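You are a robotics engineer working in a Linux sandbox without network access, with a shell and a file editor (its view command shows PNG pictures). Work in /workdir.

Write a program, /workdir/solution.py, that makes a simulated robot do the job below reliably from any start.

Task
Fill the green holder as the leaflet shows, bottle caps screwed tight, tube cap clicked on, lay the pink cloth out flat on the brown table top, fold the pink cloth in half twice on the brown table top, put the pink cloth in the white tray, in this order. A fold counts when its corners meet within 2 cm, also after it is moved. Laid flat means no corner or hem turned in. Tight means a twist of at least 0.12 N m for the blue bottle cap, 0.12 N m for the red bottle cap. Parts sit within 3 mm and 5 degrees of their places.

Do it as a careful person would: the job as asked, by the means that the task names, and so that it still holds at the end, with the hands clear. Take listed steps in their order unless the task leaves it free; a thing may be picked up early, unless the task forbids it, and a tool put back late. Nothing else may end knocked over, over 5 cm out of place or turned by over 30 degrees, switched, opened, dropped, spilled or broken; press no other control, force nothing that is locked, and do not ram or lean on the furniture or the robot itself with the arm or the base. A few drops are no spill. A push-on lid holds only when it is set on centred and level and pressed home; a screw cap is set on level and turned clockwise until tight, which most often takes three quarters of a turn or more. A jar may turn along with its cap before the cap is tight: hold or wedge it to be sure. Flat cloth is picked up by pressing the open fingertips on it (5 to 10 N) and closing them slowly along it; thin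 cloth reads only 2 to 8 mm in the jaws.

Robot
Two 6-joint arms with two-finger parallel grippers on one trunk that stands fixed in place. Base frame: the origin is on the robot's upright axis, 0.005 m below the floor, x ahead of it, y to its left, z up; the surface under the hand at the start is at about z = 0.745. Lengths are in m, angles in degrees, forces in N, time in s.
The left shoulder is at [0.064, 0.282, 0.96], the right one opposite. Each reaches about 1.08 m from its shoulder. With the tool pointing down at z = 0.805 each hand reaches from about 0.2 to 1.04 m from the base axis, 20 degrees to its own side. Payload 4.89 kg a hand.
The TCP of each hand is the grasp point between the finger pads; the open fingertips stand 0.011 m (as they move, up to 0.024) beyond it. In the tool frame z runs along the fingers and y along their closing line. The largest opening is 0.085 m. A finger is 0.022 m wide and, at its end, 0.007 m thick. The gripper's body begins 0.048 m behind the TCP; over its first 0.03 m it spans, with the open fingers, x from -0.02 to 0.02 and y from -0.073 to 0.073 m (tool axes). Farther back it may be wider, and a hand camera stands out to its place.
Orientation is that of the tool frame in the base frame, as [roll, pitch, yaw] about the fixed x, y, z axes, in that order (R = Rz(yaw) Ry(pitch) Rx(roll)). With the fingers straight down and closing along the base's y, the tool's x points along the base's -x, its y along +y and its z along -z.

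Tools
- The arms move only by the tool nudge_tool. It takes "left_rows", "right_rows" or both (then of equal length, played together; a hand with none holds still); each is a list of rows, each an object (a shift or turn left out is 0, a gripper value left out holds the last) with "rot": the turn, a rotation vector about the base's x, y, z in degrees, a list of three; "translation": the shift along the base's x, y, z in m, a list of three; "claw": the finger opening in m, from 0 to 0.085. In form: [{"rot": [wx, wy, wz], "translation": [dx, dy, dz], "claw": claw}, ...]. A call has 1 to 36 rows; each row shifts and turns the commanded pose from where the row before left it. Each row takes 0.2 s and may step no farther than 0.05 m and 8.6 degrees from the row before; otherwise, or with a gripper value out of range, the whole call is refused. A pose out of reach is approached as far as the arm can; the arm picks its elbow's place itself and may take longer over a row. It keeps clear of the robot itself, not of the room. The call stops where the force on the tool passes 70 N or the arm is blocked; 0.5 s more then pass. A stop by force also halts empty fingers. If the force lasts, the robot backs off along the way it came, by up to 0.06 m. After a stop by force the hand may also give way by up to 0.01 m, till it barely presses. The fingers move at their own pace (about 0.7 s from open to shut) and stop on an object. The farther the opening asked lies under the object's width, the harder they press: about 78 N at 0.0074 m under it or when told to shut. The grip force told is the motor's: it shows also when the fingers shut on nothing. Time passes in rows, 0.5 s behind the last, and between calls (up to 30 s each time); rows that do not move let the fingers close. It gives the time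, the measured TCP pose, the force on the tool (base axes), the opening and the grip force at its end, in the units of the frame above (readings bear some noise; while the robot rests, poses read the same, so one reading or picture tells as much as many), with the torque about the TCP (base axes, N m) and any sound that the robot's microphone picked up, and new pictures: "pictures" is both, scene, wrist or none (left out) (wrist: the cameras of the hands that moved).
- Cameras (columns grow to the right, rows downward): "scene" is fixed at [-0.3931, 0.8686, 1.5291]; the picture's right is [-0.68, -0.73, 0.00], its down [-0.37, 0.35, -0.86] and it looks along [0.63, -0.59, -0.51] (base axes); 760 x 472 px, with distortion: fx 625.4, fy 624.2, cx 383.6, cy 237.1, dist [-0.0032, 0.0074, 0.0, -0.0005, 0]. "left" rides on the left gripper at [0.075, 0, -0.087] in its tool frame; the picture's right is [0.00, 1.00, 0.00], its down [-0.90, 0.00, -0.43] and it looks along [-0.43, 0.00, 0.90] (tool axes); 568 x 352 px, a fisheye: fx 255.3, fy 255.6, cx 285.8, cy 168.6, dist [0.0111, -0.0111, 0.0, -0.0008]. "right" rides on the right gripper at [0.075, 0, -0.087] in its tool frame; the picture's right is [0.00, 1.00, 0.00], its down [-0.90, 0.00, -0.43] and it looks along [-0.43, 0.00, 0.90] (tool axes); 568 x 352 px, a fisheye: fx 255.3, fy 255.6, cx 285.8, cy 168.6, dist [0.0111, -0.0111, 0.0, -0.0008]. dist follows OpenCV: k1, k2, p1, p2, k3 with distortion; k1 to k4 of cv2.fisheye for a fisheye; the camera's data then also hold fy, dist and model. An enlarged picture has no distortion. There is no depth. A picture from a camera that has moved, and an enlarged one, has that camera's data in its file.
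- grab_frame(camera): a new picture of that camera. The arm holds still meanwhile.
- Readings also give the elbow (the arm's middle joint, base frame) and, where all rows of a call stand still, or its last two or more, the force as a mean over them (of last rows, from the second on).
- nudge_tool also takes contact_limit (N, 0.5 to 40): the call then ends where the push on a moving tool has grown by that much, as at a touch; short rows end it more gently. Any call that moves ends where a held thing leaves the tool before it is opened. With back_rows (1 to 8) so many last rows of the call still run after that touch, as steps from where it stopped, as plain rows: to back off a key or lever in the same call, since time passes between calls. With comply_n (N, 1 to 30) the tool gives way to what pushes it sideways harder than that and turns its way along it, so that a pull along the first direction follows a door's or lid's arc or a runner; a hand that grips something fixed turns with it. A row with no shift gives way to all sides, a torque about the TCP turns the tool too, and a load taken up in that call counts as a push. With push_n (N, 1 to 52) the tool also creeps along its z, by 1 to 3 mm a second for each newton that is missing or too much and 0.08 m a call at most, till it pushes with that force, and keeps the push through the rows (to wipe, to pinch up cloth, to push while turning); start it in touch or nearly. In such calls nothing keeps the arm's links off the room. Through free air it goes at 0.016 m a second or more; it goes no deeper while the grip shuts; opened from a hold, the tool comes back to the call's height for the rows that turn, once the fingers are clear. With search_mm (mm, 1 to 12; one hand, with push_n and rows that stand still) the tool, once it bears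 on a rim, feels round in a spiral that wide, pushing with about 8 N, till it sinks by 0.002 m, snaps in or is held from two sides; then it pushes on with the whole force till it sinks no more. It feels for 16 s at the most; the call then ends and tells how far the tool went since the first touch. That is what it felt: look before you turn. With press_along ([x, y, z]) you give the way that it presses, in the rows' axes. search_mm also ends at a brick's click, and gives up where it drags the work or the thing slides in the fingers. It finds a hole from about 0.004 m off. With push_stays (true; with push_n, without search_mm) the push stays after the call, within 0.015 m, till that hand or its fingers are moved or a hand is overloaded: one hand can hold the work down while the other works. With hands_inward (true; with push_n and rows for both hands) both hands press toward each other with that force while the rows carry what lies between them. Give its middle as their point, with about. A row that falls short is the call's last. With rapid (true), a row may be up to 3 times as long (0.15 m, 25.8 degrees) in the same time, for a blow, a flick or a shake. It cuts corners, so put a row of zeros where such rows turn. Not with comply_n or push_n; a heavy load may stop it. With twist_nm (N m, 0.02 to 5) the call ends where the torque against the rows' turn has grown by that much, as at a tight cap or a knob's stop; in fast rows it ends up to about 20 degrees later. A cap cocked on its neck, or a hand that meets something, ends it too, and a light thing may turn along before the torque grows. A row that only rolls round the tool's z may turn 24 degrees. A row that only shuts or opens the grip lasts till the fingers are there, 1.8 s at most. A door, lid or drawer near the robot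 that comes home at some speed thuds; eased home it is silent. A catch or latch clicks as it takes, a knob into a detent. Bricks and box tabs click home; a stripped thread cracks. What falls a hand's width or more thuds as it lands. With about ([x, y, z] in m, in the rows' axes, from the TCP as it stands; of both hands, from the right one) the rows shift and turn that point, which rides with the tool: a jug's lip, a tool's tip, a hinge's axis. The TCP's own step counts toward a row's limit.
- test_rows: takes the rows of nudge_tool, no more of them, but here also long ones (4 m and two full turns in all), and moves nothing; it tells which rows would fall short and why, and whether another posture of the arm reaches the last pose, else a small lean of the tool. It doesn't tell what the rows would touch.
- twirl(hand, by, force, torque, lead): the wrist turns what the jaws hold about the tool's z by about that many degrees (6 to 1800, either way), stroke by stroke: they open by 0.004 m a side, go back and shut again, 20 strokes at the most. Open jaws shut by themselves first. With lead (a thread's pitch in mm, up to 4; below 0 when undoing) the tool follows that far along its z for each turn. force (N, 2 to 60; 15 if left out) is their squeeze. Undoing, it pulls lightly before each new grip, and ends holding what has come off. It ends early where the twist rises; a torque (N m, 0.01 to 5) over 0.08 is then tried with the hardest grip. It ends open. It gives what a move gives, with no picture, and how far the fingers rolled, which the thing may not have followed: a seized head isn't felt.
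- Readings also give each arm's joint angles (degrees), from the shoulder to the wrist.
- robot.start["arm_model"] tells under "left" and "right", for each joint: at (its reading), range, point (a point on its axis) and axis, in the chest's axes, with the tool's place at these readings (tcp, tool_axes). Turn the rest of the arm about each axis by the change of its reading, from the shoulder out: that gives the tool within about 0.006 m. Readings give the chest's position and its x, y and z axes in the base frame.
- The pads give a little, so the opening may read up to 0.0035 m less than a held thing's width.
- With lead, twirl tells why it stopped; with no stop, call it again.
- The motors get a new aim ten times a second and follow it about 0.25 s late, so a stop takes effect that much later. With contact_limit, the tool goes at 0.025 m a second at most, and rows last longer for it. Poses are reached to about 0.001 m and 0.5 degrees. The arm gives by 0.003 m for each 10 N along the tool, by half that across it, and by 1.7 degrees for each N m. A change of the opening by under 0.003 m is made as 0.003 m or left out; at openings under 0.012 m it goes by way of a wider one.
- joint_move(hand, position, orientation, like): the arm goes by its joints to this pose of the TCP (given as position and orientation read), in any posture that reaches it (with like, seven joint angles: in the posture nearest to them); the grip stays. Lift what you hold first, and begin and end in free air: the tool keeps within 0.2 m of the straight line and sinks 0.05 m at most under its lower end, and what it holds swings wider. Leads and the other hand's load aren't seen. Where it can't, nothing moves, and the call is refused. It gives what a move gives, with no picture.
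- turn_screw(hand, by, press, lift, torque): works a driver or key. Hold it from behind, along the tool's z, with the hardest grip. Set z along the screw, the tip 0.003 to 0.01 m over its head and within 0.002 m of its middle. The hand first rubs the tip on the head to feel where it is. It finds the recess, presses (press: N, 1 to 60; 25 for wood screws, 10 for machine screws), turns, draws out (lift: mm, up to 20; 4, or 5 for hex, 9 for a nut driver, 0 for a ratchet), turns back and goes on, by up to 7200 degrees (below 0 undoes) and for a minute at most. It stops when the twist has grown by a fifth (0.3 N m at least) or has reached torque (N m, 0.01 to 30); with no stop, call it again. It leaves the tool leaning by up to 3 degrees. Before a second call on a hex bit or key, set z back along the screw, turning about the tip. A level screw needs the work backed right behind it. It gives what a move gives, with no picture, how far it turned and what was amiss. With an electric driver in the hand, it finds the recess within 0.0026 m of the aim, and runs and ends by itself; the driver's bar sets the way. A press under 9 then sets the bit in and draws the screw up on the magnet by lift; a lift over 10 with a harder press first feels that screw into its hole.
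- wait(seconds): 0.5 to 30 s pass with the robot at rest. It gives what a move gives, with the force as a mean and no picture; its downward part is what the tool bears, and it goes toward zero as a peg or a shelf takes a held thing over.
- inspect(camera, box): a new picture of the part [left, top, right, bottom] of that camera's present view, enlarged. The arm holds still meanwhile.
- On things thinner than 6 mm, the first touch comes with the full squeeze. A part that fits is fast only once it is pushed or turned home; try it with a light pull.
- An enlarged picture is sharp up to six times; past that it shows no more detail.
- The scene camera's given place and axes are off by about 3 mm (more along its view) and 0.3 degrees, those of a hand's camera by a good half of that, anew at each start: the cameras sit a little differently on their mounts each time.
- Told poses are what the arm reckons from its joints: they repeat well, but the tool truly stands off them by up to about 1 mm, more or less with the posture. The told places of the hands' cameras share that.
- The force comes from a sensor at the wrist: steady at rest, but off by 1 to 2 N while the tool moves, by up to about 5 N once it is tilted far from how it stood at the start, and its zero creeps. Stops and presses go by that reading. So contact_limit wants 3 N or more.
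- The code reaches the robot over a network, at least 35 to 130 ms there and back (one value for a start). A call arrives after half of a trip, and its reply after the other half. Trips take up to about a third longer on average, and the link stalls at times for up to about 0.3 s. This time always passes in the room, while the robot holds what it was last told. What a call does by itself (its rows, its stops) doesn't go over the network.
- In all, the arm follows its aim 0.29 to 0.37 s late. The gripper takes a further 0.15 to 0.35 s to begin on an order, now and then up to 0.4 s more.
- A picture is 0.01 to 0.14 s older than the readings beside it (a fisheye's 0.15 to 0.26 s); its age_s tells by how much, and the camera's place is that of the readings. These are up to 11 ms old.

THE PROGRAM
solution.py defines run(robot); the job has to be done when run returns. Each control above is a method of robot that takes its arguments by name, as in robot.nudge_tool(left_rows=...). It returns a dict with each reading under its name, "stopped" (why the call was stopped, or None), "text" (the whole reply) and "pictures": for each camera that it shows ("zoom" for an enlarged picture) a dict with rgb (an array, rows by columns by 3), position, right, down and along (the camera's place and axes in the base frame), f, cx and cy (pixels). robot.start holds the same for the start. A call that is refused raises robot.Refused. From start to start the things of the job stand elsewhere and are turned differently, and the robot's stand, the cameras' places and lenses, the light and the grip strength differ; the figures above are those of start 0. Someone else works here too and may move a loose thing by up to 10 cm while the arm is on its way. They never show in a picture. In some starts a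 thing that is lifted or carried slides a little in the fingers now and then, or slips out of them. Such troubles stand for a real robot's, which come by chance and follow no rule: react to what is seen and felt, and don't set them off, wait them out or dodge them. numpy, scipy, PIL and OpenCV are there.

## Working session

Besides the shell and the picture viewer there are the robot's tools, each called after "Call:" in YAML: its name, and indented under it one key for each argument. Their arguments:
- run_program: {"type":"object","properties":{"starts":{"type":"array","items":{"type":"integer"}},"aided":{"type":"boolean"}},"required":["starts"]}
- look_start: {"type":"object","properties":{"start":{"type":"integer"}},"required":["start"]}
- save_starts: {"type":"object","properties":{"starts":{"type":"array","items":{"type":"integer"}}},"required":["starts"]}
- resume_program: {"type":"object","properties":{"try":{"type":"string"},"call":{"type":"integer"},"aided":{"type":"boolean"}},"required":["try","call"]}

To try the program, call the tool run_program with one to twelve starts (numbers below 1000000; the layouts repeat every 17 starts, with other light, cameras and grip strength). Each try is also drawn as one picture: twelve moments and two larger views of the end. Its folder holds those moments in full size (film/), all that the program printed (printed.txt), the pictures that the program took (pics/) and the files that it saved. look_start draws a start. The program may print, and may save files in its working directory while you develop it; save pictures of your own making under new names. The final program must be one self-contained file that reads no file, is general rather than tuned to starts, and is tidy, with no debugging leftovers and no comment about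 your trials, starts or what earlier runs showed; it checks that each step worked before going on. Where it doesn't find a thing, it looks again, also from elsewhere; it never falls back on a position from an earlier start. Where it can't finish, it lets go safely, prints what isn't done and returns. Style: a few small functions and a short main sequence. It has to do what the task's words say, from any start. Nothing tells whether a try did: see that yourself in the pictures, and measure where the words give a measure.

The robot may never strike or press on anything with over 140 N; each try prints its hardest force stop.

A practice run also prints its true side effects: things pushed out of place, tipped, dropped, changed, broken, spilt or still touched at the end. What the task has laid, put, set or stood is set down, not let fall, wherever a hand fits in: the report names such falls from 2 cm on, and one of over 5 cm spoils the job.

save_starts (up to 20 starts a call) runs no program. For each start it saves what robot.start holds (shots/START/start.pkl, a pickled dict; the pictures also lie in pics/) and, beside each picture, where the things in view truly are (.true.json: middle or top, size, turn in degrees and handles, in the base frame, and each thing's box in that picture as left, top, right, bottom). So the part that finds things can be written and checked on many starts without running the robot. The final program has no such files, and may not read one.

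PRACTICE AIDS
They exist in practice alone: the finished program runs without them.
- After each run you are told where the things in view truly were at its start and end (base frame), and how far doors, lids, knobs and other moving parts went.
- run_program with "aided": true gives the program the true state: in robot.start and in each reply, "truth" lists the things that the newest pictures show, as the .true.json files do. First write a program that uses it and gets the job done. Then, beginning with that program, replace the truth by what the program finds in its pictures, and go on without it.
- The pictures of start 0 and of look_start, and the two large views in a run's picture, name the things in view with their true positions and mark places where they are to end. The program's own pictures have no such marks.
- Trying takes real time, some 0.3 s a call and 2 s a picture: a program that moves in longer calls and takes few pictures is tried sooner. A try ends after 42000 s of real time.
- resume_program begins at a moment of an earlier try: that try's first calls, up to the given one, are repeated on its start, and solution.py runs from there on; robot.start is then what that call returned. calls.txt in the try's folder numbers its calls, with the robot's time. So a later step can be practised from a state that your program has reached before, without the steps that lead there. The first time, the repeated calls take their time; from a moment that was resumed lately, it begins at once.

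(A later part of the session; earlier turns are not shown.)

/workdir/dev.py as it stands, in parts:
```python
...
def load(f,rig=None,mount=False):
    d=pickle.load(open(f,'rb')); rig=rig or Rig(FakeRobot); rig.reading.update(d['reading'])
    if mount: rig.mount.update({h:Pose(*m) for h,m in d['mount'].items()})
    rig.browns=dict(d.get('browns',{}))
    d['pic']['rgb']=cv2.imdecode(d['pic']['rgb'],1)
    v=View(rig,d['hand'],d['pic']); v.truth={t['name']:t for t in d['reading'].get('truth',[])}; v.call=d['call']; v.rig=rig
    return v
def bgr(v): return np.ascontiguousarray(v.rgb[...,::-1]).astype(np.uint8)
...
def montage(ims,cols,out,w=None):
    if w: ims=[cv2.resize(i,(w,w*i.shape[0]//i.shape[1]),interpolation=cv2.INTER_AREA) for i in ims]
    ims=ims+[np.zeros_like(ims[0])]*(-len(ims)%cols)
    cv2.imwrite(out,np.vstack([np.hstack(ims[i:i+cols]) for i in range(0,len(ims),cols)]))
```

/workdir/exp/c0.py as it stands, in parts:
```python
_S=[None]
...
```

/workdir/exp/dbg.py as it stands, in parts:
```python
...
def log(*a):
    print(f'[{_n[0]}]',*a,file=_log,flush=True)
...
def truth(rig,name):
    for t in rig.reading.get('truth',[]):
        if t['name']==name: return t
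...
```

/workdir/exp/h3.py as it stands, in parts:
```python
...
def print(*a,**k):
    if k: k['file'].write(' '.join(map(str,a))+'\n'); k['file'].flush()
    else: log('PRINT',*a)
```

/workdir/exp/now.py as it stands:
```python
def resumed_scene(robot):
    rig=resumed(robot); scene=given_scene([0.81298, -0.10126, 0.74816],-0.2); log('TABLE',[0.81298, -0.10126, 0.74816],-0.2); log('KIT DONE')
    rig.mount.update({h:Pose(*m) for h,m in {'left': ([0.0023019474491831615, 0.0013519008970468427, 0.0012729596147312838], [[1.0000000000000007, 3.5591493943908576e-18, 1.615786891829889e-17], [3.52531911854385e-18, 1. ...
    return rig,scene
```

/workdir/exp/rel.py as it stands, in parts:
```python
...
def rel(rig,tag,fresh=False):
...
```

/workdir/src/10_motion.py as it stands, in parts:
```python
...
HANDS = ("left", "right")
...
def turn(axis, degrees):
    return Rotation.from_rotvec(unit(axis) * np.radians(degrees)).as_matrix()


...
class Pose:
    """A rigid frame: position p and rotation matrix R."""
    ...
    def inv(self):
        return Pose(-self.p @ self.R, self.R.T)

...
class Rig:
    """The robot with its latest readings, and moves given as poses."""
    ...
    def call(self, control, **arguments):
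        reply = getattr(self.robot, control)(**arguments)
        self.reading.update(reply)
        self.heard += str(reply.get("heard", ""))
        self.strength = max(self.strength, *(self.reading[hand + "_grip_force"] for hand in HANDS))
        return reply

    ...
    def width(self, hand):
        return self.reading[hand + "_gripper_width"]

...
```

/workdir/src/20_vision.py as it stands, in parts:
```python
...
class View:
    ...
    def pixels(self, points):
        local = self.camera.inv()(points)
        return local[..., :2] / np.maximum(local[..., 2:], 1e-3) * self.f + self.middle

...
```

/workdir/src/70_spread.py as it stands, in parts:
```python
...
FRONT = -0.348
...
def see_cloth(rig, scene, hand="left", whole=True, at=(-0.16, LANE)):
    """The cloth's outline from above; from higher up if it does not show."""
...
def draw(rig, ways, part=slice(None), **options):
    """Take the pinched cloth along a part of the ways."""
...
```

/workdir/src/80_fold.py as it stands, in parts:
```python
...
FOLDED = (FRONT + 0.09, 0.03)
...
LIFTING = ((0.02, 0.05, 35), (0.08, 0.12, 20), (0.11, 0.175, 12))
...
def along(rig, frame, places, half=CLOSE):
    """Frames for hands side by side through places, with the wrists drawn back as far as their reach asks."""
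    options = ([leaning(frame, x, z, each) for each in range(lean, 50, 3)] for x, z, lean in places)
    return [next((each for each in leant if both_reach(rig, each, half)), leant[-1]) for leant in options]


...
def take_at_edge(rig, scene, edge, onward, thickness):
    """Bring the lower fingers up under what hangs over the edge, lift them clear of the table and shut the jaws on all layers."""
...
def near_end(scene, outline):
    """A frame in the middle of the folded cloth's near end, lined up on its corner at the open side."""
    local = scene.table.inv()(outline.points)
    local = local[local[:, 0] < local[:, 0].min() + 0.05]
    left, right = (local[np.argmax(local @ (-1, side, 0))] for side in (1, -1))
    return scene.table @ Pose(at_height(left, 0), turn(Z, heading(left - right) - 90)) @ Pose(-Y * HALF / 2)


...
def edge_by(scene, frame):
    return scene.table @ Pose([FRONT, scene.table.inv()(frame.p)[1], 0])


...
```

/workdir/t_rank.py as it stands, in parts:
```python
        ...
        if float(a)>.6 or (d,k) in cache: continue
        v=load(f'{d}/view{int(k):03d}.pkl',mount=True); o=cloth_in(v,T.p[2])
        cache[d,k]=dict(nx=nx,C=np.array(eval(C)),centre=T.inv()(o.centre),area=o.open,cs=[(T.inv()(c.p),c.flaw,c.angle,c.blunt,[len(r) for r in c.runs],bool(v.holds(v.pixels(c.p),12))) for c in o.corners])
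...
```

```bash
cd /workdir && cat exp/dbg.py exp/c0.py exp/h1.py exp/rel.py exp/cap.py exp/res.py exp/known.py exp/j4.py mk.sh b.sh; ls -la runs/096_start136 runs/096_start145 | head -40
```

```text
# ---------------------------------------------------------------- dev helpers
import pickle, time, sys
np.set_printoptions(precision=4,suppress=True,linewidth=200)
_log=open('log.txt','w'); _t0=time.time(); _n=[0]
def log(*a):
    print(f'[{_n[0]}]',*a,file=_log,flush=True)
_call=Rig.call
def _logged(self,control,**kw):
    r=_call(self,control,**kw); _n[0]+=1
    extra=[l for l in r['text'].split('\n') if not l.startswith(('left_','right_','chest','time','left joints','right joints','truth')) and 'has an f, cx' not in l]
    if control not in('inspect','grab_frame'):
        hs=[h for h in HANDS if h+'_rows' in kw or kw.get('hand')==h] or HANDS
        o={k:v for k,v in kw.items() if not k.endswith('_rows')}
        log('   ',f"t={r['time']} w={time.time()-_t0:.0f}",control[:5],o or '',*[f"{h[0]}:{r[h+'_position']} {r[h+'_orientation']} F{r[h+'_wrist_force']} T{r[h+'_wrist_torque']} w{r[h+'_gripper_width']} g{r[h+'_grip_force']}" for h in hs],[e[:150] for e in extra] or '')
    return r
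Rig.call=_logged
def truth(rig,name):
    for t in rig.reading.get('truth',[]):
        if t['name']==name: return t
def cloth_truth(rig,T=None,tag=''):
    t=truth(rig,'pink cloth')
    if t: log('CLOTH',tag,(np.round(T.inv()(t['own_corners']),3).tolist() if T else t['own_corners']),t['lies_open'],t['top_z'])
    return t
def true_table(rig):
    for cam in ('right','left','scene',None):
        t=truth(rig,'white tray')
        if t: break
        rig.call('grab_frame',camera=cam)
    R=turn(Z,t['yaw']+90)
    return Pose(np.r_[t['centre'][:2],t['foot_top_z'][0]]+R@[0.15,0.33,0],R)
MOUNT0=Pose([0.075,0,-0.087],np.c_[[0,1,0],unit([-0.9026,0,-0.4305]),unit([-0.4305,0,0.9026])])
def looking(cam_pos,along,right):
    a=unit(along); r=np.array(right,float); r=unit(r-a*(r@a))
    return Pose(cam_pos,np.c_[r,np.cross(a,r),a])@MOUNT0.inv()
def zoom(rig,h,box=(150,40,420,250),name=None):
    z=rig.call('inspect',camera=h,box=list(box))['pictures']['zoom']
    if name: cv2.imwrite(name+'.png',z['rgb'][...,::-1])
    return z
_views=[]
_vinit=View.__init__
def _vsave(self,rig,hand,pic):
    browns=dict(rig.browns)
    _vinit(self,rig,hand,pic)
    d=dict(hand=hand,pic={k:(np.array(v) if k=='rgb' else v) for k,v in pic.items()},reading={k:v for k,v in rig.reading.items() if k not in('pictures','arm_model')},call=_n[0]+0,browns=browns,mount={h:(m.p,m.R) for h,m in rig.mount.items()})
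    self.id=len(_views); _views.append(0)
    d['pic']['rgb']=cv2.imencode('.png',d['pic']['rgb'])[1]
    pickle.dump(d,open(f'view{self.id:03d}.pkl','wb'))
View.__init__=_vsave

_cm=Rig.can_move
def _cm2(self,stops):
    tr_=self.robot.test_rows; seen=[]
    class P:
        Refused=self.robot.Refused
        def test_rows(_,**k):
            r=tr_(**k); _n[0]+=1; seen.append(r['text']); return r
    real,self.robot=self.robot,P()
    try: ok=_cm(self,stops)
    finally: self.robot=real
    if not ok: log('NOGO',seen[0][:200].replace('\n',' ') if seen else 'hand gap')
    return ok
Rig.can_move=_cm2
Rig.force=lambda self,hand: np.array(self.reading[hand + "_wrist_force"])

_S=[None]
def fake_scene(rig):
    T=true_table(rig); sc=Scene(T@TABLE_FROM_HOLDER.inv()); _S[0]=sc
    pickle.dump((T.p,T.R),open('T.pkl','wb')); log('TABLE',repr(T.p),heading(T.R[:,0])); return sc
def given_scene(p,yaw):
    _S[0]=Scene(Pose(p,turn(Z,yaw))@TABLE_FROM_HOLDER.inv()); return _S[0]
_ci=cloth_in
def cloth_in(v,z):
    o=_ci(v,z); T=_S[0].table
    im=np.ascontiguousarray(v.rgb[...,::-1]).astype(np.uint8)
    if o:
      for c in o.corners:
        u=v.pixels(c.p).round().astype(int); cv2.circle(im,tuple(map(int,u)),5,(0,0,255),1); cv2.putText(im,f'{c.flaw:.1f}',(int(u[0])+5,int(u[1])),0,0.6,(0,255,255),2)
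      log('OUTLINE v',v.id,'area',round(o.open,3),'edges',[round(float(norm(a.p-b.p)),3) for a,b in o.whole_edges()],[(T.inv()(c.p)[:2].round(3).tolist(),round(c.angle),round(float(c.blunt)*1000,1),[len(r) for r in c.runs]) for c in o.corners[:5]])
    cv2.imwrite(f'c{v.id:03d}.jpg',im)
    return o
_sc=see_cloth
def see_cloth(rig,scene,*a,**k):
    _S[0]=scene; o=_sc(rig,scene,*a,**k); cloth_truth(rig,scene.table); return o
def _wrapf(name):
    f=globals()[name]
    def g(*a,**k):
        log('>>',name); return f(*a,**k)
    globals()[name]=g
for _nm in ('lay_by_edge','shake_out','lay_out'): _wrapf(_nm)
_pinch=pinch
def pinch(rig,scene,ways,*a,**k):
    try: _pinch(rig,scene,ways,*a,**k)
    finally: log('PINCH',[(h,rig.width(h),rig.reading[h+'_grip_force'],round(float(norm(rig.force(h))),1),round(rig.arm[h].roll(p[0])),round(np.degrees(np.arccos(min(1,-p[0].R[2,2]))))) for h,p in (ways or {}).items()])
_draw=draw
SNAP=[False]
def draw(rig,ways,part=slice(None),**k):
    if SNAP[0]: k['pictures']='scene'
    try: return _draw(rig,ways,part,**k)
    finally:
        if 'contact_limit' in k: log('TAUT',round(float(norm(rig.pose('left')(Z*.0245)-rig.pose('right')(Z*.0245))),3),round(float(norm(rig.force('left'))),1))
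        if max(norm(rig.force(h)) for h in ways)>8: log('FORCE',[rig.force(h) for h in ways])
def _after(name,fn):
    f=globals()[name]
    def g(*a,**k):
        log('>>',name)
        try: return f(*a,**k)
        finally: fn(*a)
    globals()[name]=g
_fs=find_scene
def find_scene(rig):
    s=_fs(rig); log('TABLE',s.table.p.round(5).tolist(),round(heading(s.table.R[:,0]),2),'mount',rig.mount['left'].p.round(5).tolist()); _S[0]=s; return s
def _kitend(rig,scene):
    rig.call('grab_frame',camera='scene')
    for th in scene.things.values(): tr(rig,th,'end')
    log('KIT DONE',rig.reading['time'])
_after('fill_holder',_kitend)
_after('spread_cloth',lambda rig,s: log('FLAT',rig.reading['time']))
_after('stretch',lambda *a:0)
def stage(scene,o,least): return 'fold1' if least>.4 else 'fold2' if scene.table.inv()(o.centre)[1]>-.15 else 'tray'
_neat=neat
def neat(scene,o,longest,least):
    log('STEP',{'fold1':'first_fold','fold2':'second_fold','tray':'tray'}[stage(scene,o,least)],0,o.box(scene.table)[1],round(o.open,3)); return _neat(scene,o,longest,least)
_sq=squeeze
def squeeze(rig,hands):
    _sq(rig,hands)
    if sys._getframe(1).f_code.co_name=='take_at_edge': log('SCOOPW',f"{rig.width('left')},{rig.width('right')}")
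_ss=slide_stack
def slide_stack(rig,scene,outline):
    seen=[]; pt=np.ptp
    def spy(a,*b,**k):
        if isinstance(a,list) and len(a)==2 and np.ndim(a[0])==0: seen.append(a)
        return pt(a,*b,**k)
    np.ptp=spy
    try: r=_ss(rig,scene,outline)
    finally: np.ptp=pt
    log('SPINE',r,np.round(seen[-1],1)); return r
_after('slide_tray',lambda rig,s,to: log('TRAY',s.table.inv()(s.tray.p),s.table.inv()(to.p),truth(rig,'white tray') and s.table.inv()(truth(rig,'white tray')['centre'])))
for _nm in ('uncover','drag_free','seek','plan_aside'): _wrapf(_nm)
_sa=seek_askew
def seek_askew(rig,scene,thing,spot):
    r=_sa(rig,scene,thing,spot); log('ASKEW',thing.name,'v',len(_views)-2,spot,ps(r[0]),round(r[1],2)); tr(rig,thing); return r
_z0=[]
def rel(rig,tag,fresh=False):
    if fresh: rig.call('grab_frame',camera='left')
    t=truth(rig,'pink cloth')
    if not t or 'own_corners' not in t: return
    c=_S[0].table.inv()(t['own_corners'])
    if tag=='fold2': _z0[:]=[np.argsort(c[:,2])]
    if tag=='fold1':
        o=np.argsort(c[:,0]); p=[c[o[:2]],c[o[2:]]]; p=[q[np.argsort(q[:,2])] for q in p]
        log('REL',tag,[((q[1]-q[0])*1000).round().astype(int).tolist() for q in p],'near',p[0].mean(0)[:2]); return
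    d=((c-c.mean(0))*1000)[_z0[0]]; log('REL',tag,d.round().astype(int).tolist(),'max',round(1000*norm(c[:,None]-c).max()),c.mean(0)[:2]); return c
_neat2=neat
_R=[None]
def neat(scene,o,longest,least):
    rel(_R[0],stage(scene,o,least)); return _neat2(scene,o,longest,least)
_ri=Rig.__init__
def _rinit(self,robot): _ri(self,robot); _R[0]=self
Rig.__init__=_rinit
_rr=Rig.rows
def _rows(self,rows,**k):
    r=_rr(self,rows,**k)
    if k.get('push_n')==9:
        log('LEAN',round(np.degrees(np.arccos(-self.pose('left').R[2,2]))))
        if _z0 and 'truth' in self.reading: rel(self,'slid',True)
    return r
Rig.rows=_rows
_ne=near_end
def near_end(scene,o):
    f=_ne(scene,o); l=scene.table.inv()@f; log('NEAREND',(l([[0,HALF/2,0],[0,-HALF/2,0]])[:,:2]*1000).round().tolist()); cloth_truth(_R[0],scene.table); return f
_sb=setback
def setback(*a):
    r=_sb(*a); log('SETBACK',round(r*1000,1)); return r
CAP=[1900]
_cc=Rig.call
class TimeUp(Exception): pass
def _capped(self,control,**kw):
    if self.reading['time']>CAP[0]: raise TimeUp()
    return _cc(self,control,**kw)
Rig.call=_capped

def resumed(robot):
    st=robot.start
    if 'arm_model' not in st or 'left' not in st.get('pictures',{}):
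        st.update(robot.wait(seconds=0.5))
        st['arm_model']={'left': {'at': [2.68, 12.69, 0.0, 93.26, 105.97, 90.01, 2.64], 'range': [[-170.0, 170.0], [-95.0, 112.0], [0.0, 0.0], [2.0, 164.0], [-66.0, 273.0], [-170.0, 170.0], [-175.0, 175.0]], 'point': [[0.06, 0.42, 0.0], [0.0536, 0.2821, 0.0], [0.0536, 0.2821, 0.0], [0.153, 0.4086, 0.4146], [0.5295, 0.3911, 0.3069], [0.5235, 0.2642, 0.3069], [0.6235, 0.2595, 0.2069]], 'axis': [[0.0, 0.0, -1.0], [0.0467, 0.9989, 0.0], [0.0, 0.0, 0.0], [0.0467, 0.9989, 0.0], [-0.0467, -0.9989, 0.0], [0.9989, -0.0467, 0.0004], [-0.0004, -0.0002, 1.0]], 'slides': [False, False, False, False, False, False, False], 'tcp': [0.6235, 0.2596, 0.0649], 'tool_axes': [[-1.0, 0.0005, -0.0004], [0.0005, 1.0, 0.0002], [0.0004, 0.0002, -1.0]]}, 'right': {'at': [11.77, 4.04, 0.0, 101.62, 105.59, 90.02, 11.87], 'range': [[-170.0, 170.0], [-95.0, 112.0], [0.0, 0.0], [2.0, 164.0], [-66.0, 273.0], [-170.0, 170.0], [-175.0, 175.0]], 'point': [[0.06, -0.42, 0.0], [0.0318, -0.2849, 0.0], [0.0318, -0.2849, 0.0], [0.0879, -0.407, 0.4239], [0.4574, -0.33, 0.3182], [0.4315, -0.2057, 0.3182], [0.5293, -0.1853, 0.2181]], 'axis': [[0.0, 0.0, 1.0], [-0.204, 0.979, 0.0], [0.0, 0.0, 0.0], [-0.204, 0.979, 0.0], [0.204, -0.979, 0.0], [-0.979, -0.204, 0.0011], [-0.001, -0.0005, -1.0]], 'slides': [False, False, False, False, False, False, False], 'tcp': [0.5291, -0.1854, 0.076], 'tool_axes': [[-1.0, 0.0018, 0.001], [0.0018, 1.0, -0.0005], [-0.001, -0.0005, -1.0]]}}
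        lens=dict(f=255.3,cx=285.8,cy=168.6,rgb=np.zeros((352,568,3),np.uint8))
        st['pictures']={'left':lens,'right':lens}
    return Rig(robot)
KNOWN={'9': ([0.80515, -0.13137, 0.73986], -5.24, [6e-05, 0.00073, -0.00464]), '16': ([0.91478, -0.01808, 0.74866], 2.35, [-0.00133, -0.00025, 0.0006]), '7': ([0.82303, -0.08517, 0.73566], 0.8, [0.0021, 0.00158, -0.00277]), '11': ([0.77418, -0.08988, 0.72986], -2.29, [0.00084, 0.00116, 0.00109]), '13': ([0.81284, -0.1005, 0.74886], -0.16, [-0.0021, 0.00057, -0.00078]), '0': ([0.76276, -0.07362, 0.74516], 4.91, [-0.0004, 0.00057, -0.00113]), '10': ([0.77226, -0.08081, 0.73586], -2.86, [-0.00102, 0.00239, -0.00303]), '6': ([0.80557, -0.05801, 0.74136], -6.07, [3e-05, -0.002, -0.00157]), '15': ([0.80267, -0.01862, 0.74246], -3.57, [0.00022, 0.00138, -0.00116]), '14': ([0.85762, 0.02251, 0.74506], 5.82, [0.00074, 0.00029, 0.0007])}
def resumed_scene(robot):
    rig=resumed(robot); T=true_table(rig)
    k=min(KNOWN,key=lambda k:norm(T.p-KNOWN[k][0])); p,yaw,m=KNOWN[k]; log('RESUMED',k); log('TABLE',p,yaw); log('KIT DONE')
    scene=given_scene(p,yaw); rig.mount['left']=Pose(m); rig.arm['right'].table=scene.table
    return rig,scene
def closecam(rig,p,tag='',r=36):
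    if not _cam: _cam.update(rig.call('grab_frame',camera='scene')['pictures']['scene'])
    c=_cam; d=p-c['position']; u=c['f']*np.array([d@c['right'],d@c['down']])/(d@c['along'])+[c['cx'],c['cy']]
    u=np.clip(u,r+1,[758-r,470-r])
    z=rig.call('inspect',camera='scene',box=[int(v) for v in (*(u-[r,r*.75]),*(u+[r,r*.75]))])['pictures']['zoom']; cv2.imwrite(f'c{len(_views):03d}.jpg',z['rgb'][...,::-1]); _views.append(0)
    return corners(rig,tag)
_cam={}
def corners(rig,tag=''):
    for cam in ('left','right','scene'):
        if truth(rig,'pink cloth') and 'own_corners' in truth(rig,'pink cloth') and rig.reading.get('pictures'): break
        rig.call('grab_frame',camera=cam)
    return _S[0].table.inv()(cloth_truth(rig,_S[0].table,tag)['own_corners'])
def run(robot):
    rig,scene=resumed_scene(robot); CAP[0]=rig.reading['time']+330
    home=find_tray(rig,scene)
    outline=spread_cloth(rig,scene)
    doubled=second_fold(rig,scene,first_fold(rig,scene,outline),0.014)
    check_stack(rig,scene,"left",FOLDED)
    put_away(rig,scene,home,max(0.003,doubled+1.5*LAYER))
#!/bin/bash
# mk.sh RUN driver... : resume build with that run's table frame
cd /workdir; R=$1; shift
python3 - $R <<'PY'
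import re,sys,pickle,glob
L=open(f'runs/{sys.argv[1]}/log.txt').read(); m=re.search(r'TABLE (\[.*?\]) (\S+)',L)
d=pickle.load(open(sorted(glob.glob(f'runs/{sys.argv[1]}/view*.pkl'))[-1],'rb'))
M={h:(p.tolist(),R.tolist()) for h,(p,R) in d['mount'].items()}; B={h:b.tolist() for h,b in d['browns'].items()}
open('exp/now.py','w').write(f'''
def resumed_scene(robot):
    rig=resumed(robot); scene=given_scene({m[1]},{m[2]}); log('TABLE',{m[1]},{m[2]}); log('KIT DONE')
    rig.mount.update({{h:Pose(*m) for h,m in {M}.items()}}); rig.browns.update({{h:np.array(b) for h,b in {B}.items()}}); rig.arm['right'].table=scene.table
    return rig,scene
''')
PY
./b.sh exp/k0.py exp/c0.py exp/h1.py exp/rel.py exp/res.py exp/known.py exp/now.py "$@"
#!/bin/bash
cd /workdir; cat src/*.py exp/dbg.py "$@" exp/zz.py > solution.py; python3 -m py_compile solution.py; python3 chk.py; date
runs/096_start136:
total 29268
drwxr-xr-x   4 agent agent   4096 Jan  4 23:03 .
drwxr-xr-x 185 agent agent   4096 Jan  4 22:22 ..
drwxr-xr-x   2 agent agent  36864 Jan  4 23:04 .link
-rw-r--r--   1 agent agent  75914 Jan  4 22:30 c031.jpg
-rw-r--r--   1 agent agent  75466 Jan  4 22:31 c032.jpg
-rw-r--r--   1 agent agent  78158 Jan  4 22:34 c033.jpg
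-rw-r--r--   1 agent agent  80854 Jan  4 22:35 c034.jpg
-rw-r--r--   1 agent agent  79267 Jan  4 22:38 c035.jpg
-rw-r--r--   1 agent agent  81691 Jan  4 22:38 c036.jpg
-rw-r--r--   1 agent agent  74995 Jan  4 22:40 c037.jpg
-rw-r--r--   1 agent agent  63643 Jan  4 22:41 c038.jpg
-rw-r--r--   1 agent agent  74576 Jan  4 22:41 c039.jpg
-rw-r--r--   1 agent agent  76851 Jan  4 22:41 c041.jpg
-rw-r--r--   1 agent agent  74205 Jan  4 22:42 c044.jpg
-rw-r--r--   1 agent agent  74538 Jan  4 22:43 c046.jpg
-rw-r--r--   1 agent agent  74882 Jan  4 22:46 c047.jpg
-rw-r--r--   1 agent agent  77586 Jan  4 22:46 c048.jpg
-rw-r--r--   1 agent agent  75592 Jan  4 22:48 c049.jpg
-rw-r--r--   1 agent agent  78719 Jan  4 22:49 c050.jpg
-rw-r--r--   1 agent agent  83712 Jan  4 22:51 c051.jpg
-rw-r--r--   1 agent agent  82633 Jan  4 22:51 c052.jpg
-rw-r--r--   1 agent agent  81792 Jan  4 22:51 c053.jpg
-rw-r--r--   1 agent agent  80420 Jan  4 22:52 c054.jpg
-rw-r--r--   1 agent agent  75269 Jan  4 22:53 c055.jpg
-rw-r--r--   1 agent agent  63956 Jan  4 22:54 c056.jpg
-rw-r--r--   1 agent agent  73944 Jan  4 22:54 c057.jpg
-rw-r--r--   1 agent agent  73025 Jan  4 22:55 c059.jpg
-rw-r--r--   1 agent agent  74775 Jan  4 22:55 c060.jpg
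-rw-r--r--   1 agent agent  71494 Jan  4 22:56 c061.jpg
-rw-r--r--   1 agent agent  75189 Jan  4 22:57 c062.jpg
-rw-r--r--   1 agent agent  73385 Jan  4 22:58 c063.jpg
-rw-r--r--   1 agent agent  76635 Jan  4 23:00 c064.jpg
-rw-r--r--   1 agent agent  80028 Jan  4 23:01 c065.jpg
-rw-r--r--   1 agent agent  77203 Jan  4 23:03 c066.jpg
-rw-r--r--   1 agent agent  99184 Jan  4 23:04 log.txt
drwxr-xr-x   2 agent agent   4096 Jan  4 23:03 pics
-rw-r--r--   1 agent agent     98 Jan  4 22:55 printed.txt
-rw-r--r--   1 agent agent 101841 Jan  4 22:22 solution.py
```

```bash
cd /workdir && for r in runs/096*; do echo $r $(wc -l < $r/log.txt) $(tail -1 $r/log.txt | cut -c1-150); done; cat ev.py show.py; df -h . | tail -1
```

```text
runs/096_start136 664 [532] t=1462.0 w=2521 nudge r:[0.4554, 0.0121, 0.7724] [180.0, 0.2, 142.5] F[-1.3, -0.4, 1.8] T[0.01, -0.13, 0.05] w0.004 g80.5
runs/096_start145 731 [591] >> lay_out
runs/096_start149 679 [548] t=1469.9 w=2522 nudge r:[0.6032, -0.0288, 1.2037] [-180.0, 0.1, -90.5] F[0.2, 0.9, 0.1] T[-0.09, 0.02, -0.12] w0.002 g89.9
runs/096_start150 666 [535] t=1432.3 w=2487 nudge {'contact_limit': 8} l:[0.6375, -0.1098, 0.7734] [180.0, -0.1, 108.3] F[-0.4, -0.2, 1.3] T[0.02, -0.08, 0.04] w0.0395
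runs/096_start152 552 [443] t=1067.3 w=1795 nudge r:[0.5967, -0.3898, 0.9996] [-179.8, -0.1, -179.8] F[-0.3, 0.7, 0.2] T[-0.09, -0.02, -0.01] w0.0394 g0.0 ['stops so f
runs/096_start153 715 [569] t=1450.9 w=2516 nudge {'push_n': 7} l:[0.6864, 0.0375, 0.7718] [-179.7, 0.0, -144.0] F[0.9, -5.1, 6.3] T[-0.18, 0.04, -0.05] w0.004 g20.4 r:
runs/096_start154 724 [579] t=1448.6 w=2495 nudge r:[0.5921, -0.4291, 0.9941] [179.9, -0.1, -179.9] F[-0.2, -0.5, -0.3] T[0.07, -0.04, 0.01] w0.0404 g0.0
runs/096_start155 597 [481] t=1406.7 w=2510 nudge {'contact_limit': 8} l:[0.5186, 0.0753, 0.772] [-179.8, 0.0, -43.9] F[0.4, -0.6, 0.5] T[0.09, 0.05, -0.02] w0.0403 g0.
runs/096_start156 641 [517] t=1358.7 w=2541 nudge {'contact_limit': 8} l:[0.5469, -0.203, 0.763] [179.9, 0.3, 114.4] F[0.3, -0.4, 1.6] T[0.06, 0.0, 0.0] w0.0401 g0.3
runs/096_start157 517 [414] t=1117.5 w=1939 nudge r:[0.5522, -0.3353, 0.9894] [-179.9, 0.3, -179.9] F[-0.2, -0.3, -0.5] T[0.06, -0.01, 0.02] w0.04 g0.0
runs/096_start158 403 [345] t=638.4 w=879 nudge r:[0.4776, -0.4317, 0.9985] [-179.8, -0.1, 180.0] F[0.5, -1.2, -0.4] T[0.18, 0.05, 0.01] w0.0395 g0.0
runs/096_start159 432 [344] t=899.2 w=1451 nudge r:[0.4383, -0.3808, 0.9909] [-179.9, 0.1, -180.0] F[0.8, 0.7, 0.0] T[-0.09, 0.13, 0.0] w0.0404 g0.0
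import re,glob,sys
exec(open('src/10_motion.py').read())
np.set_printoptions(precision=0,suppress=True,linewidth=200)
# ev.py RUN from to : calls in the table frame (mm)
L=open('runs/'+sys.argv[1]+'/log.txt').read(); m=re.search(r'TABLE (\[.*?\]) (\S+)',L); T=Pose(eval(m[1]),turn(Z,float(m[2])))
I=lambda v:str(np.round(v).astype(int).tolist()).replace(' ','')
for l in L.split('\n'):
    m=re.match(r'\[(\d+)\]',l)
    if not m or not int(sys.argv[2])<=int(m[1])<=int(sys.argv[3]): continue
    hs=re.findall(r'([lr]):(\[.*?\]) (\[.*?\]) F(\[.*?\]) T\[.*?\] w(\S+) g(\S+)',l)
    if hs: print(m[1],(re.search(r"\{'(\w+)",l) or [0,''])[1][:4],*[f"{h[0]}{I(T.inv()(eval(h[1]))*1000)} o{I(eval(h[2]))} F{I(np.array(eval(h[3]))@T.R)} w{float(h[4])*1000:.1f} g{float(h[5]):.0f}" for h in hs],(re.search(r"(stopped in|out of).{0,70}",l) or [''])[0])
    elif 'NOGO hand' not in l: print(l[:int(sys.argv[4]) if len(sys.argv)>4 else 200])
from dev import *
run=sys.argv[1]; ids=list(map(int,sys.argv[2].split(','))); cols=int(sys.argv[3]) if len(sys.argv)>3 else 4; w=int(sys.argv[4]) if len(sys.argv)>4 else 400
ims=[]
for k in ids:
    im=cv2.resize(bgr(load(f'runs/{run}/view{k:03d}.pkl')),(w,w),interpolation=cv2.INTER_AREA); cv2.putText(im,str(k),(5,20),0,.6,(0,255,255),2); ims.append(im)
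montage(ims,cols,'m.png')
/dev/vda        252G  6.3G   75G   8% /
```

```bash
cd /workdir && cat > dr.py <<'E'
import re,glob,sys,numpy as np
for f in sorted(glob.glob('runs/'+sys.argv[1]+'/log.txt')):
    last=None;ne=None
    for l in open(f):
        m=re.search(r'CLOTH\s+(\[\[.*\]\])',l)
        if m: last=np.array(eval(m[1]))
        m=re.search(r'NEAREND (.*)',l)
        if m: ne=eval(m[1])
        m=re.search(r'\[(\d+)\] SCOOPW (.*)',l)
        if m and last is not None:
            c=last[last[:,0]<-0.3]; c=c[np.argsort(c[:,2])]
            print(f[5:-8],m[1],[(int(round(-348-1000*p[0])),int(round(1000*p[2]))) for p in c],'sil',ne and [int(-348-p[0]) for p in ne],'w',m[2])
E
python3 dr.py '09[056]*'
```

```text
090_start136 289 [(1, 2), (0, 3)] sil [2, 3] w 0.0022,0.0022
090_start136 321 [(-2, 7), (-5, 9), (-9, 10), (-8, 14)] sil [-5, -10] w 0.0032,0.0036
090_start137 328 [(-1, 1), (3, 3)] sil [-2, -1] w 0.002,0.002
090_start137 358 [(-9, 1), (-8, 5), (-14, 6), (-7, 7)] sil [-9, -15] w 0.0036,0.0032
090_start139 300 [(1, 2), (2, 8)] sil [2, 0] w 0.0024,0.0024
090_start139 332 [(-22, 2), (-21, 5), (-32, 7), (-28, 11)] sil [-22, -16] w 0.0048,0.0041
090_start140 265 [(2, 1), (1, 10)] sil [2, 1] w 0.0023,0.0023
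090_start140 295 [(-10, 1), (-9, 7), (-12, 9), (-12, 14)] sil [-9, -13] w 0.0039,0.0039
090_start142 355 [(-4, 3), (2, 11)] sil [2, 1] w 0.0019,0.0025
090_start142 387 [(-2, 5), (-16, 10), (-4, 14), (-7, 15)] sil [-5, -5] w 0.004,0.004
090_start144 259 [(-2, 6), (-3, 9)] sil [0, 5] w 0.0021,0.0021
090_start144 289 [(-5, 4), (-5, 9), (-11, 10), (-12, 14)] sil [-2, -10] w 0.0036,0.0036
090_start145 281 [(2, 6), (3, 8)] sil [4, 1] w 0.0016,0.0021
090_start145 294 [(2, 5), (10, 7)] sil [11, 10] w 0.0016,0.0021
090_start145 306 [(3, 5), (11, 8)] sil [13, 12] w 0.0016,0.0021
090_start145 398 [(0, 2), (4, 3)] sil [5, 0] w 0.0016,0.0016
090_start145 410 [(11, 0), (0, 2)] sil [12, 7] w 0.0016,0.0016
090_start145 423 [(13, 0), (1, 2)] sil [12, 12] w 0.0016,0.0021
090_start145 557 [(1, 5), (0, 12)] sil [3, 2] w 0.0016,0.0021
090_start145 569 [(2, 6), (9, 12)] sil [11, 11] w 0.0016,0.0021
090_start145 582 [(2, 6), (11, 9)] sil [12, 12] w 0.0016,0.0021
090_start148 278 [(2, 5), (0, 11)] sil [0, 1] w 0.0026,0.0019
090_start148 308 [(-13, 4), (-11, 5), (-13, 9), (-13, 11)] sil [-12, -11] w 0.0035,0.0035
090_start149 268 [(4, 1), (3, 12)] sil [5, 0] w 0.002,0.002
090_start149 299 [(-20, 2), (-14, 5), (-28, 7), (-25, 13)] sil [-22, -19] w 0.0016,0.0036
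090_start149 313 [(-19, 2), (-3, 2), (-3, 4), (9, 10)] sil [10, 19] w 0.0027,0.0032
090_start149 327 [(-16, 2), (3, 2), (3, 3), (15, 5)] sil [18, 25] w 0.0027,0.004
090_start149 501 [(3, 2), (3, 7)] sil [3, 1] w 0.002,0.002
090_start149 532 [(-21, 2), (-29, 3), (-19, 5), (-28, 9)] sil [-22, -15] w 0.0016,0.0032
090_start149 546 [(-20, 2), (0, 2), (-2, 2), (7, 5)] sil [8, 20] w 0.0027,0.0032
090_start149 561 [(-19, 2), (5, 2), (5, 2), (16, 5)] sil [18, 24] w 0.0036,0.0036
090_start151 272 [(1, 1), (1, 2)] sil [0, 0] w 0.002,0.002
090_start151 304 [(-15, 1), (-12, 2), (-22, 7), (-21, 8)] sil [-15, -6] w 0.004,0.0036
090_start152 299 [(1, 0), (2, 6)] sil [4, 1] w 0.0017,0.0017
090_start152 312 [(2, 0), (12, 5)] sil [13, 7] w 0.0017,0.0017
090_start152 325 [(2, 0), (14, 4)] sil [14, 11] w 0.0017,0.002
090_start152 505 [(1, 1), (4, 2)] sil [4, -1] w 0.0017,0.0017
090_start152 518 [(1, 0), (11, 2)] sil [11, 6] w 0.0017,0.002
090_start152 531 [(1, 0), (14, 0)] sil [13, 12] w 0.0017,0.002
095_start10 47 [(14, 0), (10, 6)] sil [11, 12] w 0.0023,0.0023
095_start10 77 [(13, -2), (12, 0), (9, 3), (5, 8)] sil [7, 7] w 0.0035,0.0035
096_start136 252 [(8, 3), (7, 10)] sil [7, 7] w 0.0022,0.0022
096_start136 291 [(0, 3), (19, 7), (8, 7), (20, 9)] sil [22, 17] w 0.0065,0.0032
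096_start136 429 [(7, 0), (13, 12)] sil [15, 14] w 0.0025,0.0022
096_start145 289 [(12, 2), (14, 3)] sil [16, 10] w 0.0021,0.0023
096_start145 539 [(15, 1), (-17, 3)] sil [16, 13] w 0.0016,0.0021
096_start149 343 [(11, -2), (13, 6)] sil [13, 9] w 0.002,0.002
096_start149 491 [(15, 9), (12, 15)] sil [16, 10] w 0.002,0.002
096_start149 519 [(2, 2), (-1, 2), (-1, 9), (-1, 15)] sil [1, 6] w 0.002,0.0024
096_start150 274 [(12, -3), (16, 4)] sil [18, 11] w 0.002,0.002
096_start150 403 [(10, 1), (10, 14)] sil [14, 11] w 0.0025,0.002
096_start150 431 [(8, 2), (2, 2), (10, 3), (14, 14)] sil [16, 6] w 0.0035,0.0027
096_start152 249 [(10, 6), (15, 8)] sil [17, 11] w 0.0024,0.0024
096_start152 392 [(6, 2), (10, 3)] sil [13, 9] w 0.002,0.0024
096_start152 420 [(11, -13), (23, -4), (12, 6), (15, 7)] sil [22, 10] w 0.0048,0.0041
096_start153 395 [(9, 2), (13, 3)] sil [13, 9] w 0.0023,0.002
096_start153 435 [(20, 2), (14, 2), (10, 4), (16, 5)] sil [14, 7] w 0.0036,0.0023
096_start154 384 [(1, 8), (11, 14)] sil [13, 11] w 0.002,0.0023
096_start154 517 [(12, 1), (15, 2)] sil [13, 10] w 0.0023,0.0023
096_start154 556 [(17, 2), (17, 7), (14, 8), (15, 9)] sil [18, 16] w 0.0044,0.004
096_start155 247 [(7, 5), (12, 11)] sil [12, 10] w 0.0021,0.0021
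096_start155 405 [(9, 2), (12, 14)] sil [13, 9] w 0.0024,0.0021
096_start156 240 [(9, 2), (8, 14)] sil [9, 13] w 0.0024,0.0024
096_start156 280 [(17, -4), (17, 2), (15, 4), (17, 9)] sil [21, 17] w 0.0048,0.0037
096_start157 353 [(13, -1), (16, 5)] sil [12, 15] w 0.0024,0.002
096_start157 391 [(13, 0), (15, 1), (15, 3), (14, 6)] sil [16, 18] w 0.004,0.0036
096_start159 283 [(13, 3), (12, 6)] sil [11, 8] w 0.002,0.002
096_start159 321 [(15, -2), (18, 1), (15, 2), (16, 8)] sil [16, 16] w 0.0036,0.0096
```

```bash
cd /workdir && cat dev.py stk.py; for r in 136:291 153:435 156:280 159:321 150:431 149:519 154:556 152:420; do s=${r%:*}; c=${r#*:}; grep -E "OUTLINE|SCOOPW" runs/096_start$s/log.txt | grep -B1 "^\[$c\] SCOOPW" | cut -c1-40 | head -1; done
```

```text
import glob,pickle,sys
for _f in sorted(glob.glob('/workdir/src/*.py')): exec(compile(open(_f).read(),_f,'exec'))
np.set_printoptions(precision=4,suppress=True,linewidth=200)
_start=pickle.load(open('/workdir/shots/0/start.pkl','rb'))
class FakeRobot: start=_start
def load(f,rig=None,mount=False):
    d=pickle.load(open(f,'rb')); rig=rig or Rig(FakeRobot); rig.reading.update(d['reading'])
    if mount: rig.mount.update({h:Pose(*m) for h,m in d['mount'].items()})
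    rig.browns=dict(d.get('browns',{}))
    d['pic']['rgb']=cv2.imdecode(d['pic']['rgb'],1)
    v=View(rig,d['hand'],d['pic']); v.truth={t['name']:t for t in d['reading'].get('truth',[])}; v.call=d['call']; v.rig=rig
    return v
def bgr(v): return np.ascontiguousarray(v.rgb[...,::-1]).astype(np.uint8)
PAL=np.array([[60,90,120],[255,255,255],[200,160,255],[0,255,255],[0,128,255],[0,0,255],[200,0,150],[255,0,0],[160,160,0],[0,200,0],[0,0,0]],np.uint8)
def montage(ims,cols,out,w=None):
    if w: ims=[cv2.resize(i,(w,w*i.shape[0]//i.shape[1]),interpolation=cv2.INTER_AREA) for i in ims]
    ims=ims+[np.zeros_like(ims[0])]*(-len(ims)%cols)
    cv2.imwrite(out,np.vstack([np.hstack(ims[i:i+cols]) for i in range(0,len(ims),cols)]))
from dev import *
import re
# stk.py GLOB tags size: top-down rectified crops of the folded stack with true corners
ims=[]; S=int(sys.argv[3]) if len(sys.argv)>3 else 320
for d in sorted(glob.glob('runs/'+sys.argv[1])):
    L=open(d+'/log.txt').read(); m=re.search(r'TABLE (\[.*?\]) (\S+)',L); T=Pose(eval(m[1]),turn(Z,float(m[2])))
    for l in L.split('\n'):
        m=re.search(r'OUTLINE v (\d+)',l); k=int(m[1]) if m else locals().get('k')
        m=re.search(r'CLOTH .*?(\[\[.*\]\])',l); C=T(eval(m[1])) if m else locals().get('C')
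        m=re.search(r'REL (\w+) .* max (\d+)',l)
        if m and m[1] in sys.argv[2].split(','):
            v=load(f'{d}/view{k:03d}.pkl',mount=True); im=bgr(v)
            for c in C: cv2.circle(im,tuple(map(int,v.pixels(c))),2,(255,0,0),-1)
            c0=C.mean(0)-T.R@(-.075,.075,0); u=v.pixels(c0); r=int(norm(v.pixels(c0+X*.105)-u))
            c=cv2.resize(cv2.getRectSubPix(im,(2*r,2*r),tuple(map(float,u))),(S,S),interpolation=cv2.INTER_CUBIC)
            cv2.putText(c,f"{d.split('start')[1]} {m[1]} {m[2]}",(2,14),0,.5,(255,255,0),1); ims.append(c)
montage(ims,min(len(ims),1600//S),'m.png')
[284] OUTLINE v 44 area 0.252 edges [] [
[428] OUTLINE v 54 area 0.25 edges [] [(
[272] OUTLINE v 43 area 0.25 edges [] [(
[315] OUTLINE v 48 area 0.245 edges [] [
[425] OUTLINE v 62 area 0.256 edges [] [
[513] OUTLINE v 65 area 0.248 edges [] [
[549] OUTLINE v 81 area 0.245 edges [] [
[414] OUTLINE v 57 area 0.243 edges [] [
```

```bash
cd /workdir && cat > nz.py <<'E'
from dev import *
import re
# nz.py RUN:view ... : near end of the folded cloth, with the table's edge and true corners
ims=[]
for a in sys.argv[1:]:
    r,k=a.split(':'); d='runs/'+r
    L=open(d+'/log.txt').read(); m=re.search(r'TABLE (\[.*?\]) (\S+)',L); T=Pose(eval(m[1]),turn(Z,float(m[2])))
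    v=load(f'{d}/view{int(k):03d}.pkl',mount=True)
    xs,ys=np.meshgrid(np.arange(-0.19,-0.385,-0.0005),np.arange(0.12,-0.08,-0.0005),indexing='ij')
    px=v.pixels(T(np.dstack([xs,ys,0*xs+0.003]))).astype(np.float32)
    im=cv2.remap(bgr(v),px[...,0],px[...,1],cv2.INTER_CUBIC)
    cv2.putText(im,r[9:],(2,14),0,.5,(255,255,0),1); ims.append(im)
montage(ims,min(4,len(ims)),'m.png')
E
python3 nz.py 096_start136:44 096_start153:54 096_start156:43 096_start159:48 096_start150:62 096_start149:65 096_start154:81 096_start152:57
```

```text
(no output)
```

View /workdir/m.png

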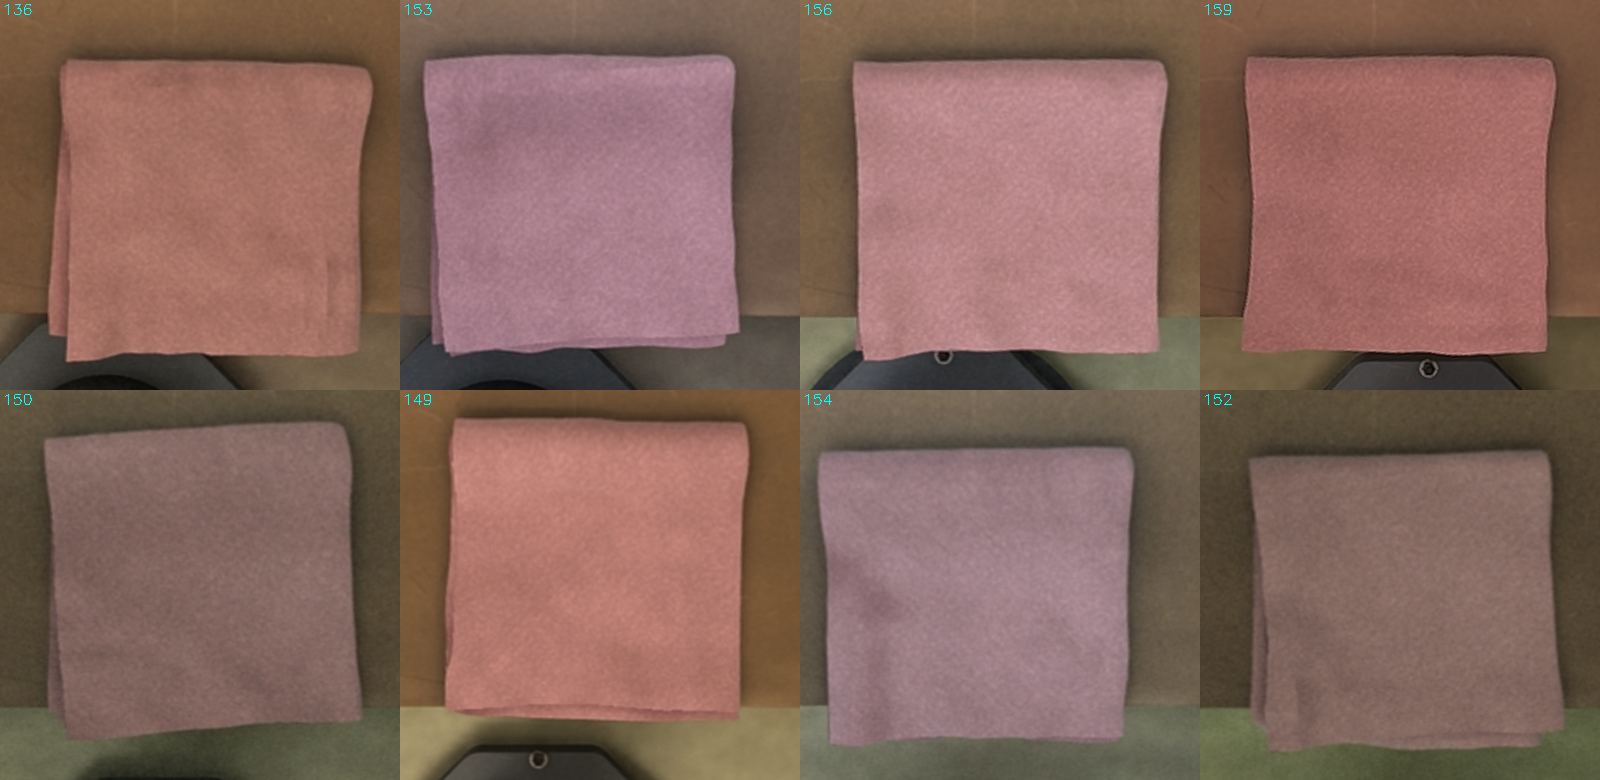

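```bash
cd /workdir && sed -n '312,324p' runs/096_start159/calls.txt | cut -c1-150; python3 ev.py 096_start159 312 324; grep -n "def fingertip" -A25 src/30_fit.py | head -60
```

```text
312 836.9 s nudge_tool
313 837.0 s inspect
314 838.2 s nudge_tool
315 838.3 s inspect
316 838.6 s test_rows
317 843.0 s nudge_tool
318 844.9 s nudge_tool
319 851.4 s nudge_tool
320 852.3 s nudge_tool
321 853.9 s nudge_tool
322 860.8 s nudge_tool
323 864.8 s nudge_tool
324 866.1 s nudge_tool
312  r[-109,-293,283] o[-180,-8,-180] F[0,1,0] w85.3 g0 
[313] TRAY [-0.1633 -0.3062  0.    ] [-0.1642 -0.3055  0.    ] [-0.1631 -0.3055  0.0106]
314  l[-197,36,283] o[180,-9,180] F[0,-1,0] w85.3 g0 
[315] OUTLINE v 48 area 0.245 edges [] [([-0.365, 0.098], 89, 1.2, [149, 143]), ([-0.219, 0.098], 87, 2.5, [145, 151]), ([-0.22, -0.057], 92, 2.8, [151, 144]), ([-0.365, -0.052], 97, 0.7, [143, 149])]
[315] CLOTH  [[-0.364, 0.098, 0.008], [-0.363, 0.097, -0.002], [-0.366, 0.09, 0.001], [-0.363, 0.094, 0.002]] 0.25 0.761
[315] NEAREND [[-364.0, 98.0], [-364.0, -52.0]]
[315] CLOTH  [[-0.364, 0.098, 0.008], [-0.363, 0.097, -0.002], [-0.366, 0.09, 0.001], [-0.363, 0.094, 0.002]] 0.25 0.761
317  l[-365,82,40] o[135,7,78] F[0,2,2] w28.8 g0 r[-365,-36,41] o[-135,6,-90] F[0,0,1] w28.8 g0 
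318 cont l[-364,82,13] o[135,7,78] F[0,1,2] w28.8 g0 r[-364,-35,12] o[-135,6,-90] F[0,0,2] w28.8 g0 
319  l[-363,82,16] o[134,7,78] F[0,2,1] w18.0 g0 r[-362,-36,15] o[-135,6,-90] F[-1,0,2] w18.0 g1 
320  l[-361,81,29] o[135,6,78] F[0,1,1] w18.0 g0 r[-362,-36,30] o[-135,6,-90] F[0,0,2] w18.0 g0 
321  l[-361,81,30] o[135,6,78] F[0,2,1] w3.6 g72 r[-362,-36,31] o[-135,6,-90] F[0,0,2] w9.6 g65 
[321] SCOOPW 0.0036,0.0096
322  l[-79,-240,199] o[168,9,82] F[0,-3,-1] w3.6 g71 r[-78,-358,198] o[-168,9,-95] F[0,4,1] w4.4 g71 
323  l[-230,-239,38] o[148,8,79] F[1,-2,2] w3.6 g72 r[-232,-356,38] o[-148,7,-91] F[0,3,2] w4.4 g72 
324  l[-230,-239,38] o[148,8,79] F[0,1,1] w15.6 g0 r[-232,-356,38] o[-148,7,-91] F[0,1,2] w16.4 g0 
82:def fingertip(opening):
83-    """How far the fingertips stand beyond the TCP."""
84-    return np.sqrt(0.0571 ** 2 - (opening / 2 - 0.0054) ** 2) - 0.0324
85-
86-
87-def both_fingers(sections, opening, outward):
88-    return [solid(sections, (0, side * (opening / 2 + outward), fingertip(opening))) for side in (1, -1)]
89-
90-
91-@functools.cache
92-def pads(opening):
93-    return both_fingers([(z, half, 3.2, 0) for z, half in ((-37, 11), (-4, 11), (-1.2, 9.8), (0, 7))], opening, 0.0032)
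94-
95-
96-def fingers(opening):
97-    """Pads, finger backs, links and palm, in the tool frame."""
98-    links = [np.array([(x, side * y, z) for x in (-half, half)]) for side in (1, -1) for half, y, z in (
99-        (0.016, opening / 2, fingertip(opening) - 0.038), (0.016, opening / 2 + 0.014, fingertip(opening) - 0.038),
100-        (0.012, opening / 2 + 0.034, fingertip(opening) - 0.046), (0.014, 0.075, -0.075), (0.02, 0.01, -0.085))]
101-    return (pads(opening) + both_fingers([(-38, 8, 4, 0), (-13, 8, 4, 0), (-7, 5, 3, 0)], opening, 0.010)
102-            + [np.concatenate(links[:5]), np.concatenate(links[5:]), solid([(-100, 20, 45, 0), (-48, 20, 15, 0)])])
103-
104-
105-@functools.cache
106-def hand_points(opening):
107-    """Points spread over the whole hand with its wrist and camera, in the tool frame."""
```

```bash
cd /workdir && cat > exp/peek.py <<'E'
_pk=[0]
def peek(rig,tag=''):
    ims=[]
    for h in HANDS:
        z=rig.call('inspect',camera=h,box=[190,130,380,300])['pictures']['zoom']['rgb'][...,::-1]
        im=np.ascontiguousarray(cv2.resize(z,(380,340),interpolation=cv2.INTER_AREA)); cv2.putText(im,f'{h} {tag}',(3,16),0,.55,(0,255,255),1); ims.append(im)
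    cv2.imwrite(f'p{_pk[0]:02d}.png',np.vstack(ims)); _pk[0]+=1
    t=truth(rig,'pink cloth')
    if t and 'own_corners' in t:
        c=_S[0].table.inv()(t['own_corners']); log('PEEK',_pk[0]-1,tag,(1000*(c-[FRONT,0,0])).round().astype(int).tolist(),[rig.width(h) for h in HANDS])
E
cat > exp/k1.py <<'E'
_rows1=Rig.rows
ON=[False]
def _rows2(self,rows,**k):
    r=_rows1(self,rows,**k)
    if ON[0]: peek(self,str(_n[0]))
    return r
Rig.rows=_rows2
def run(robot):
    rig,scene=resumed_scene(robot); rig.strength=72
    edge=edge_by(scene,near_end(scene,see_cloth(rig,scene,at=FOLDED))); rel(rig,'fold2')
    ON[0]=True
    ways=take_at_edge(rig,scene,edge,along(rig,edge,LIFTING),0.003)
    draw(rig,ways,slice(1),step=0.02)
    draw(rig,ways,slice(1,3),step=0.02,rest=2)
E
./mk.sh 096_start159 exp/peek.py exp/k1.py
```

```text
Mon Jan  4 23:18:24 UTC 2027
```

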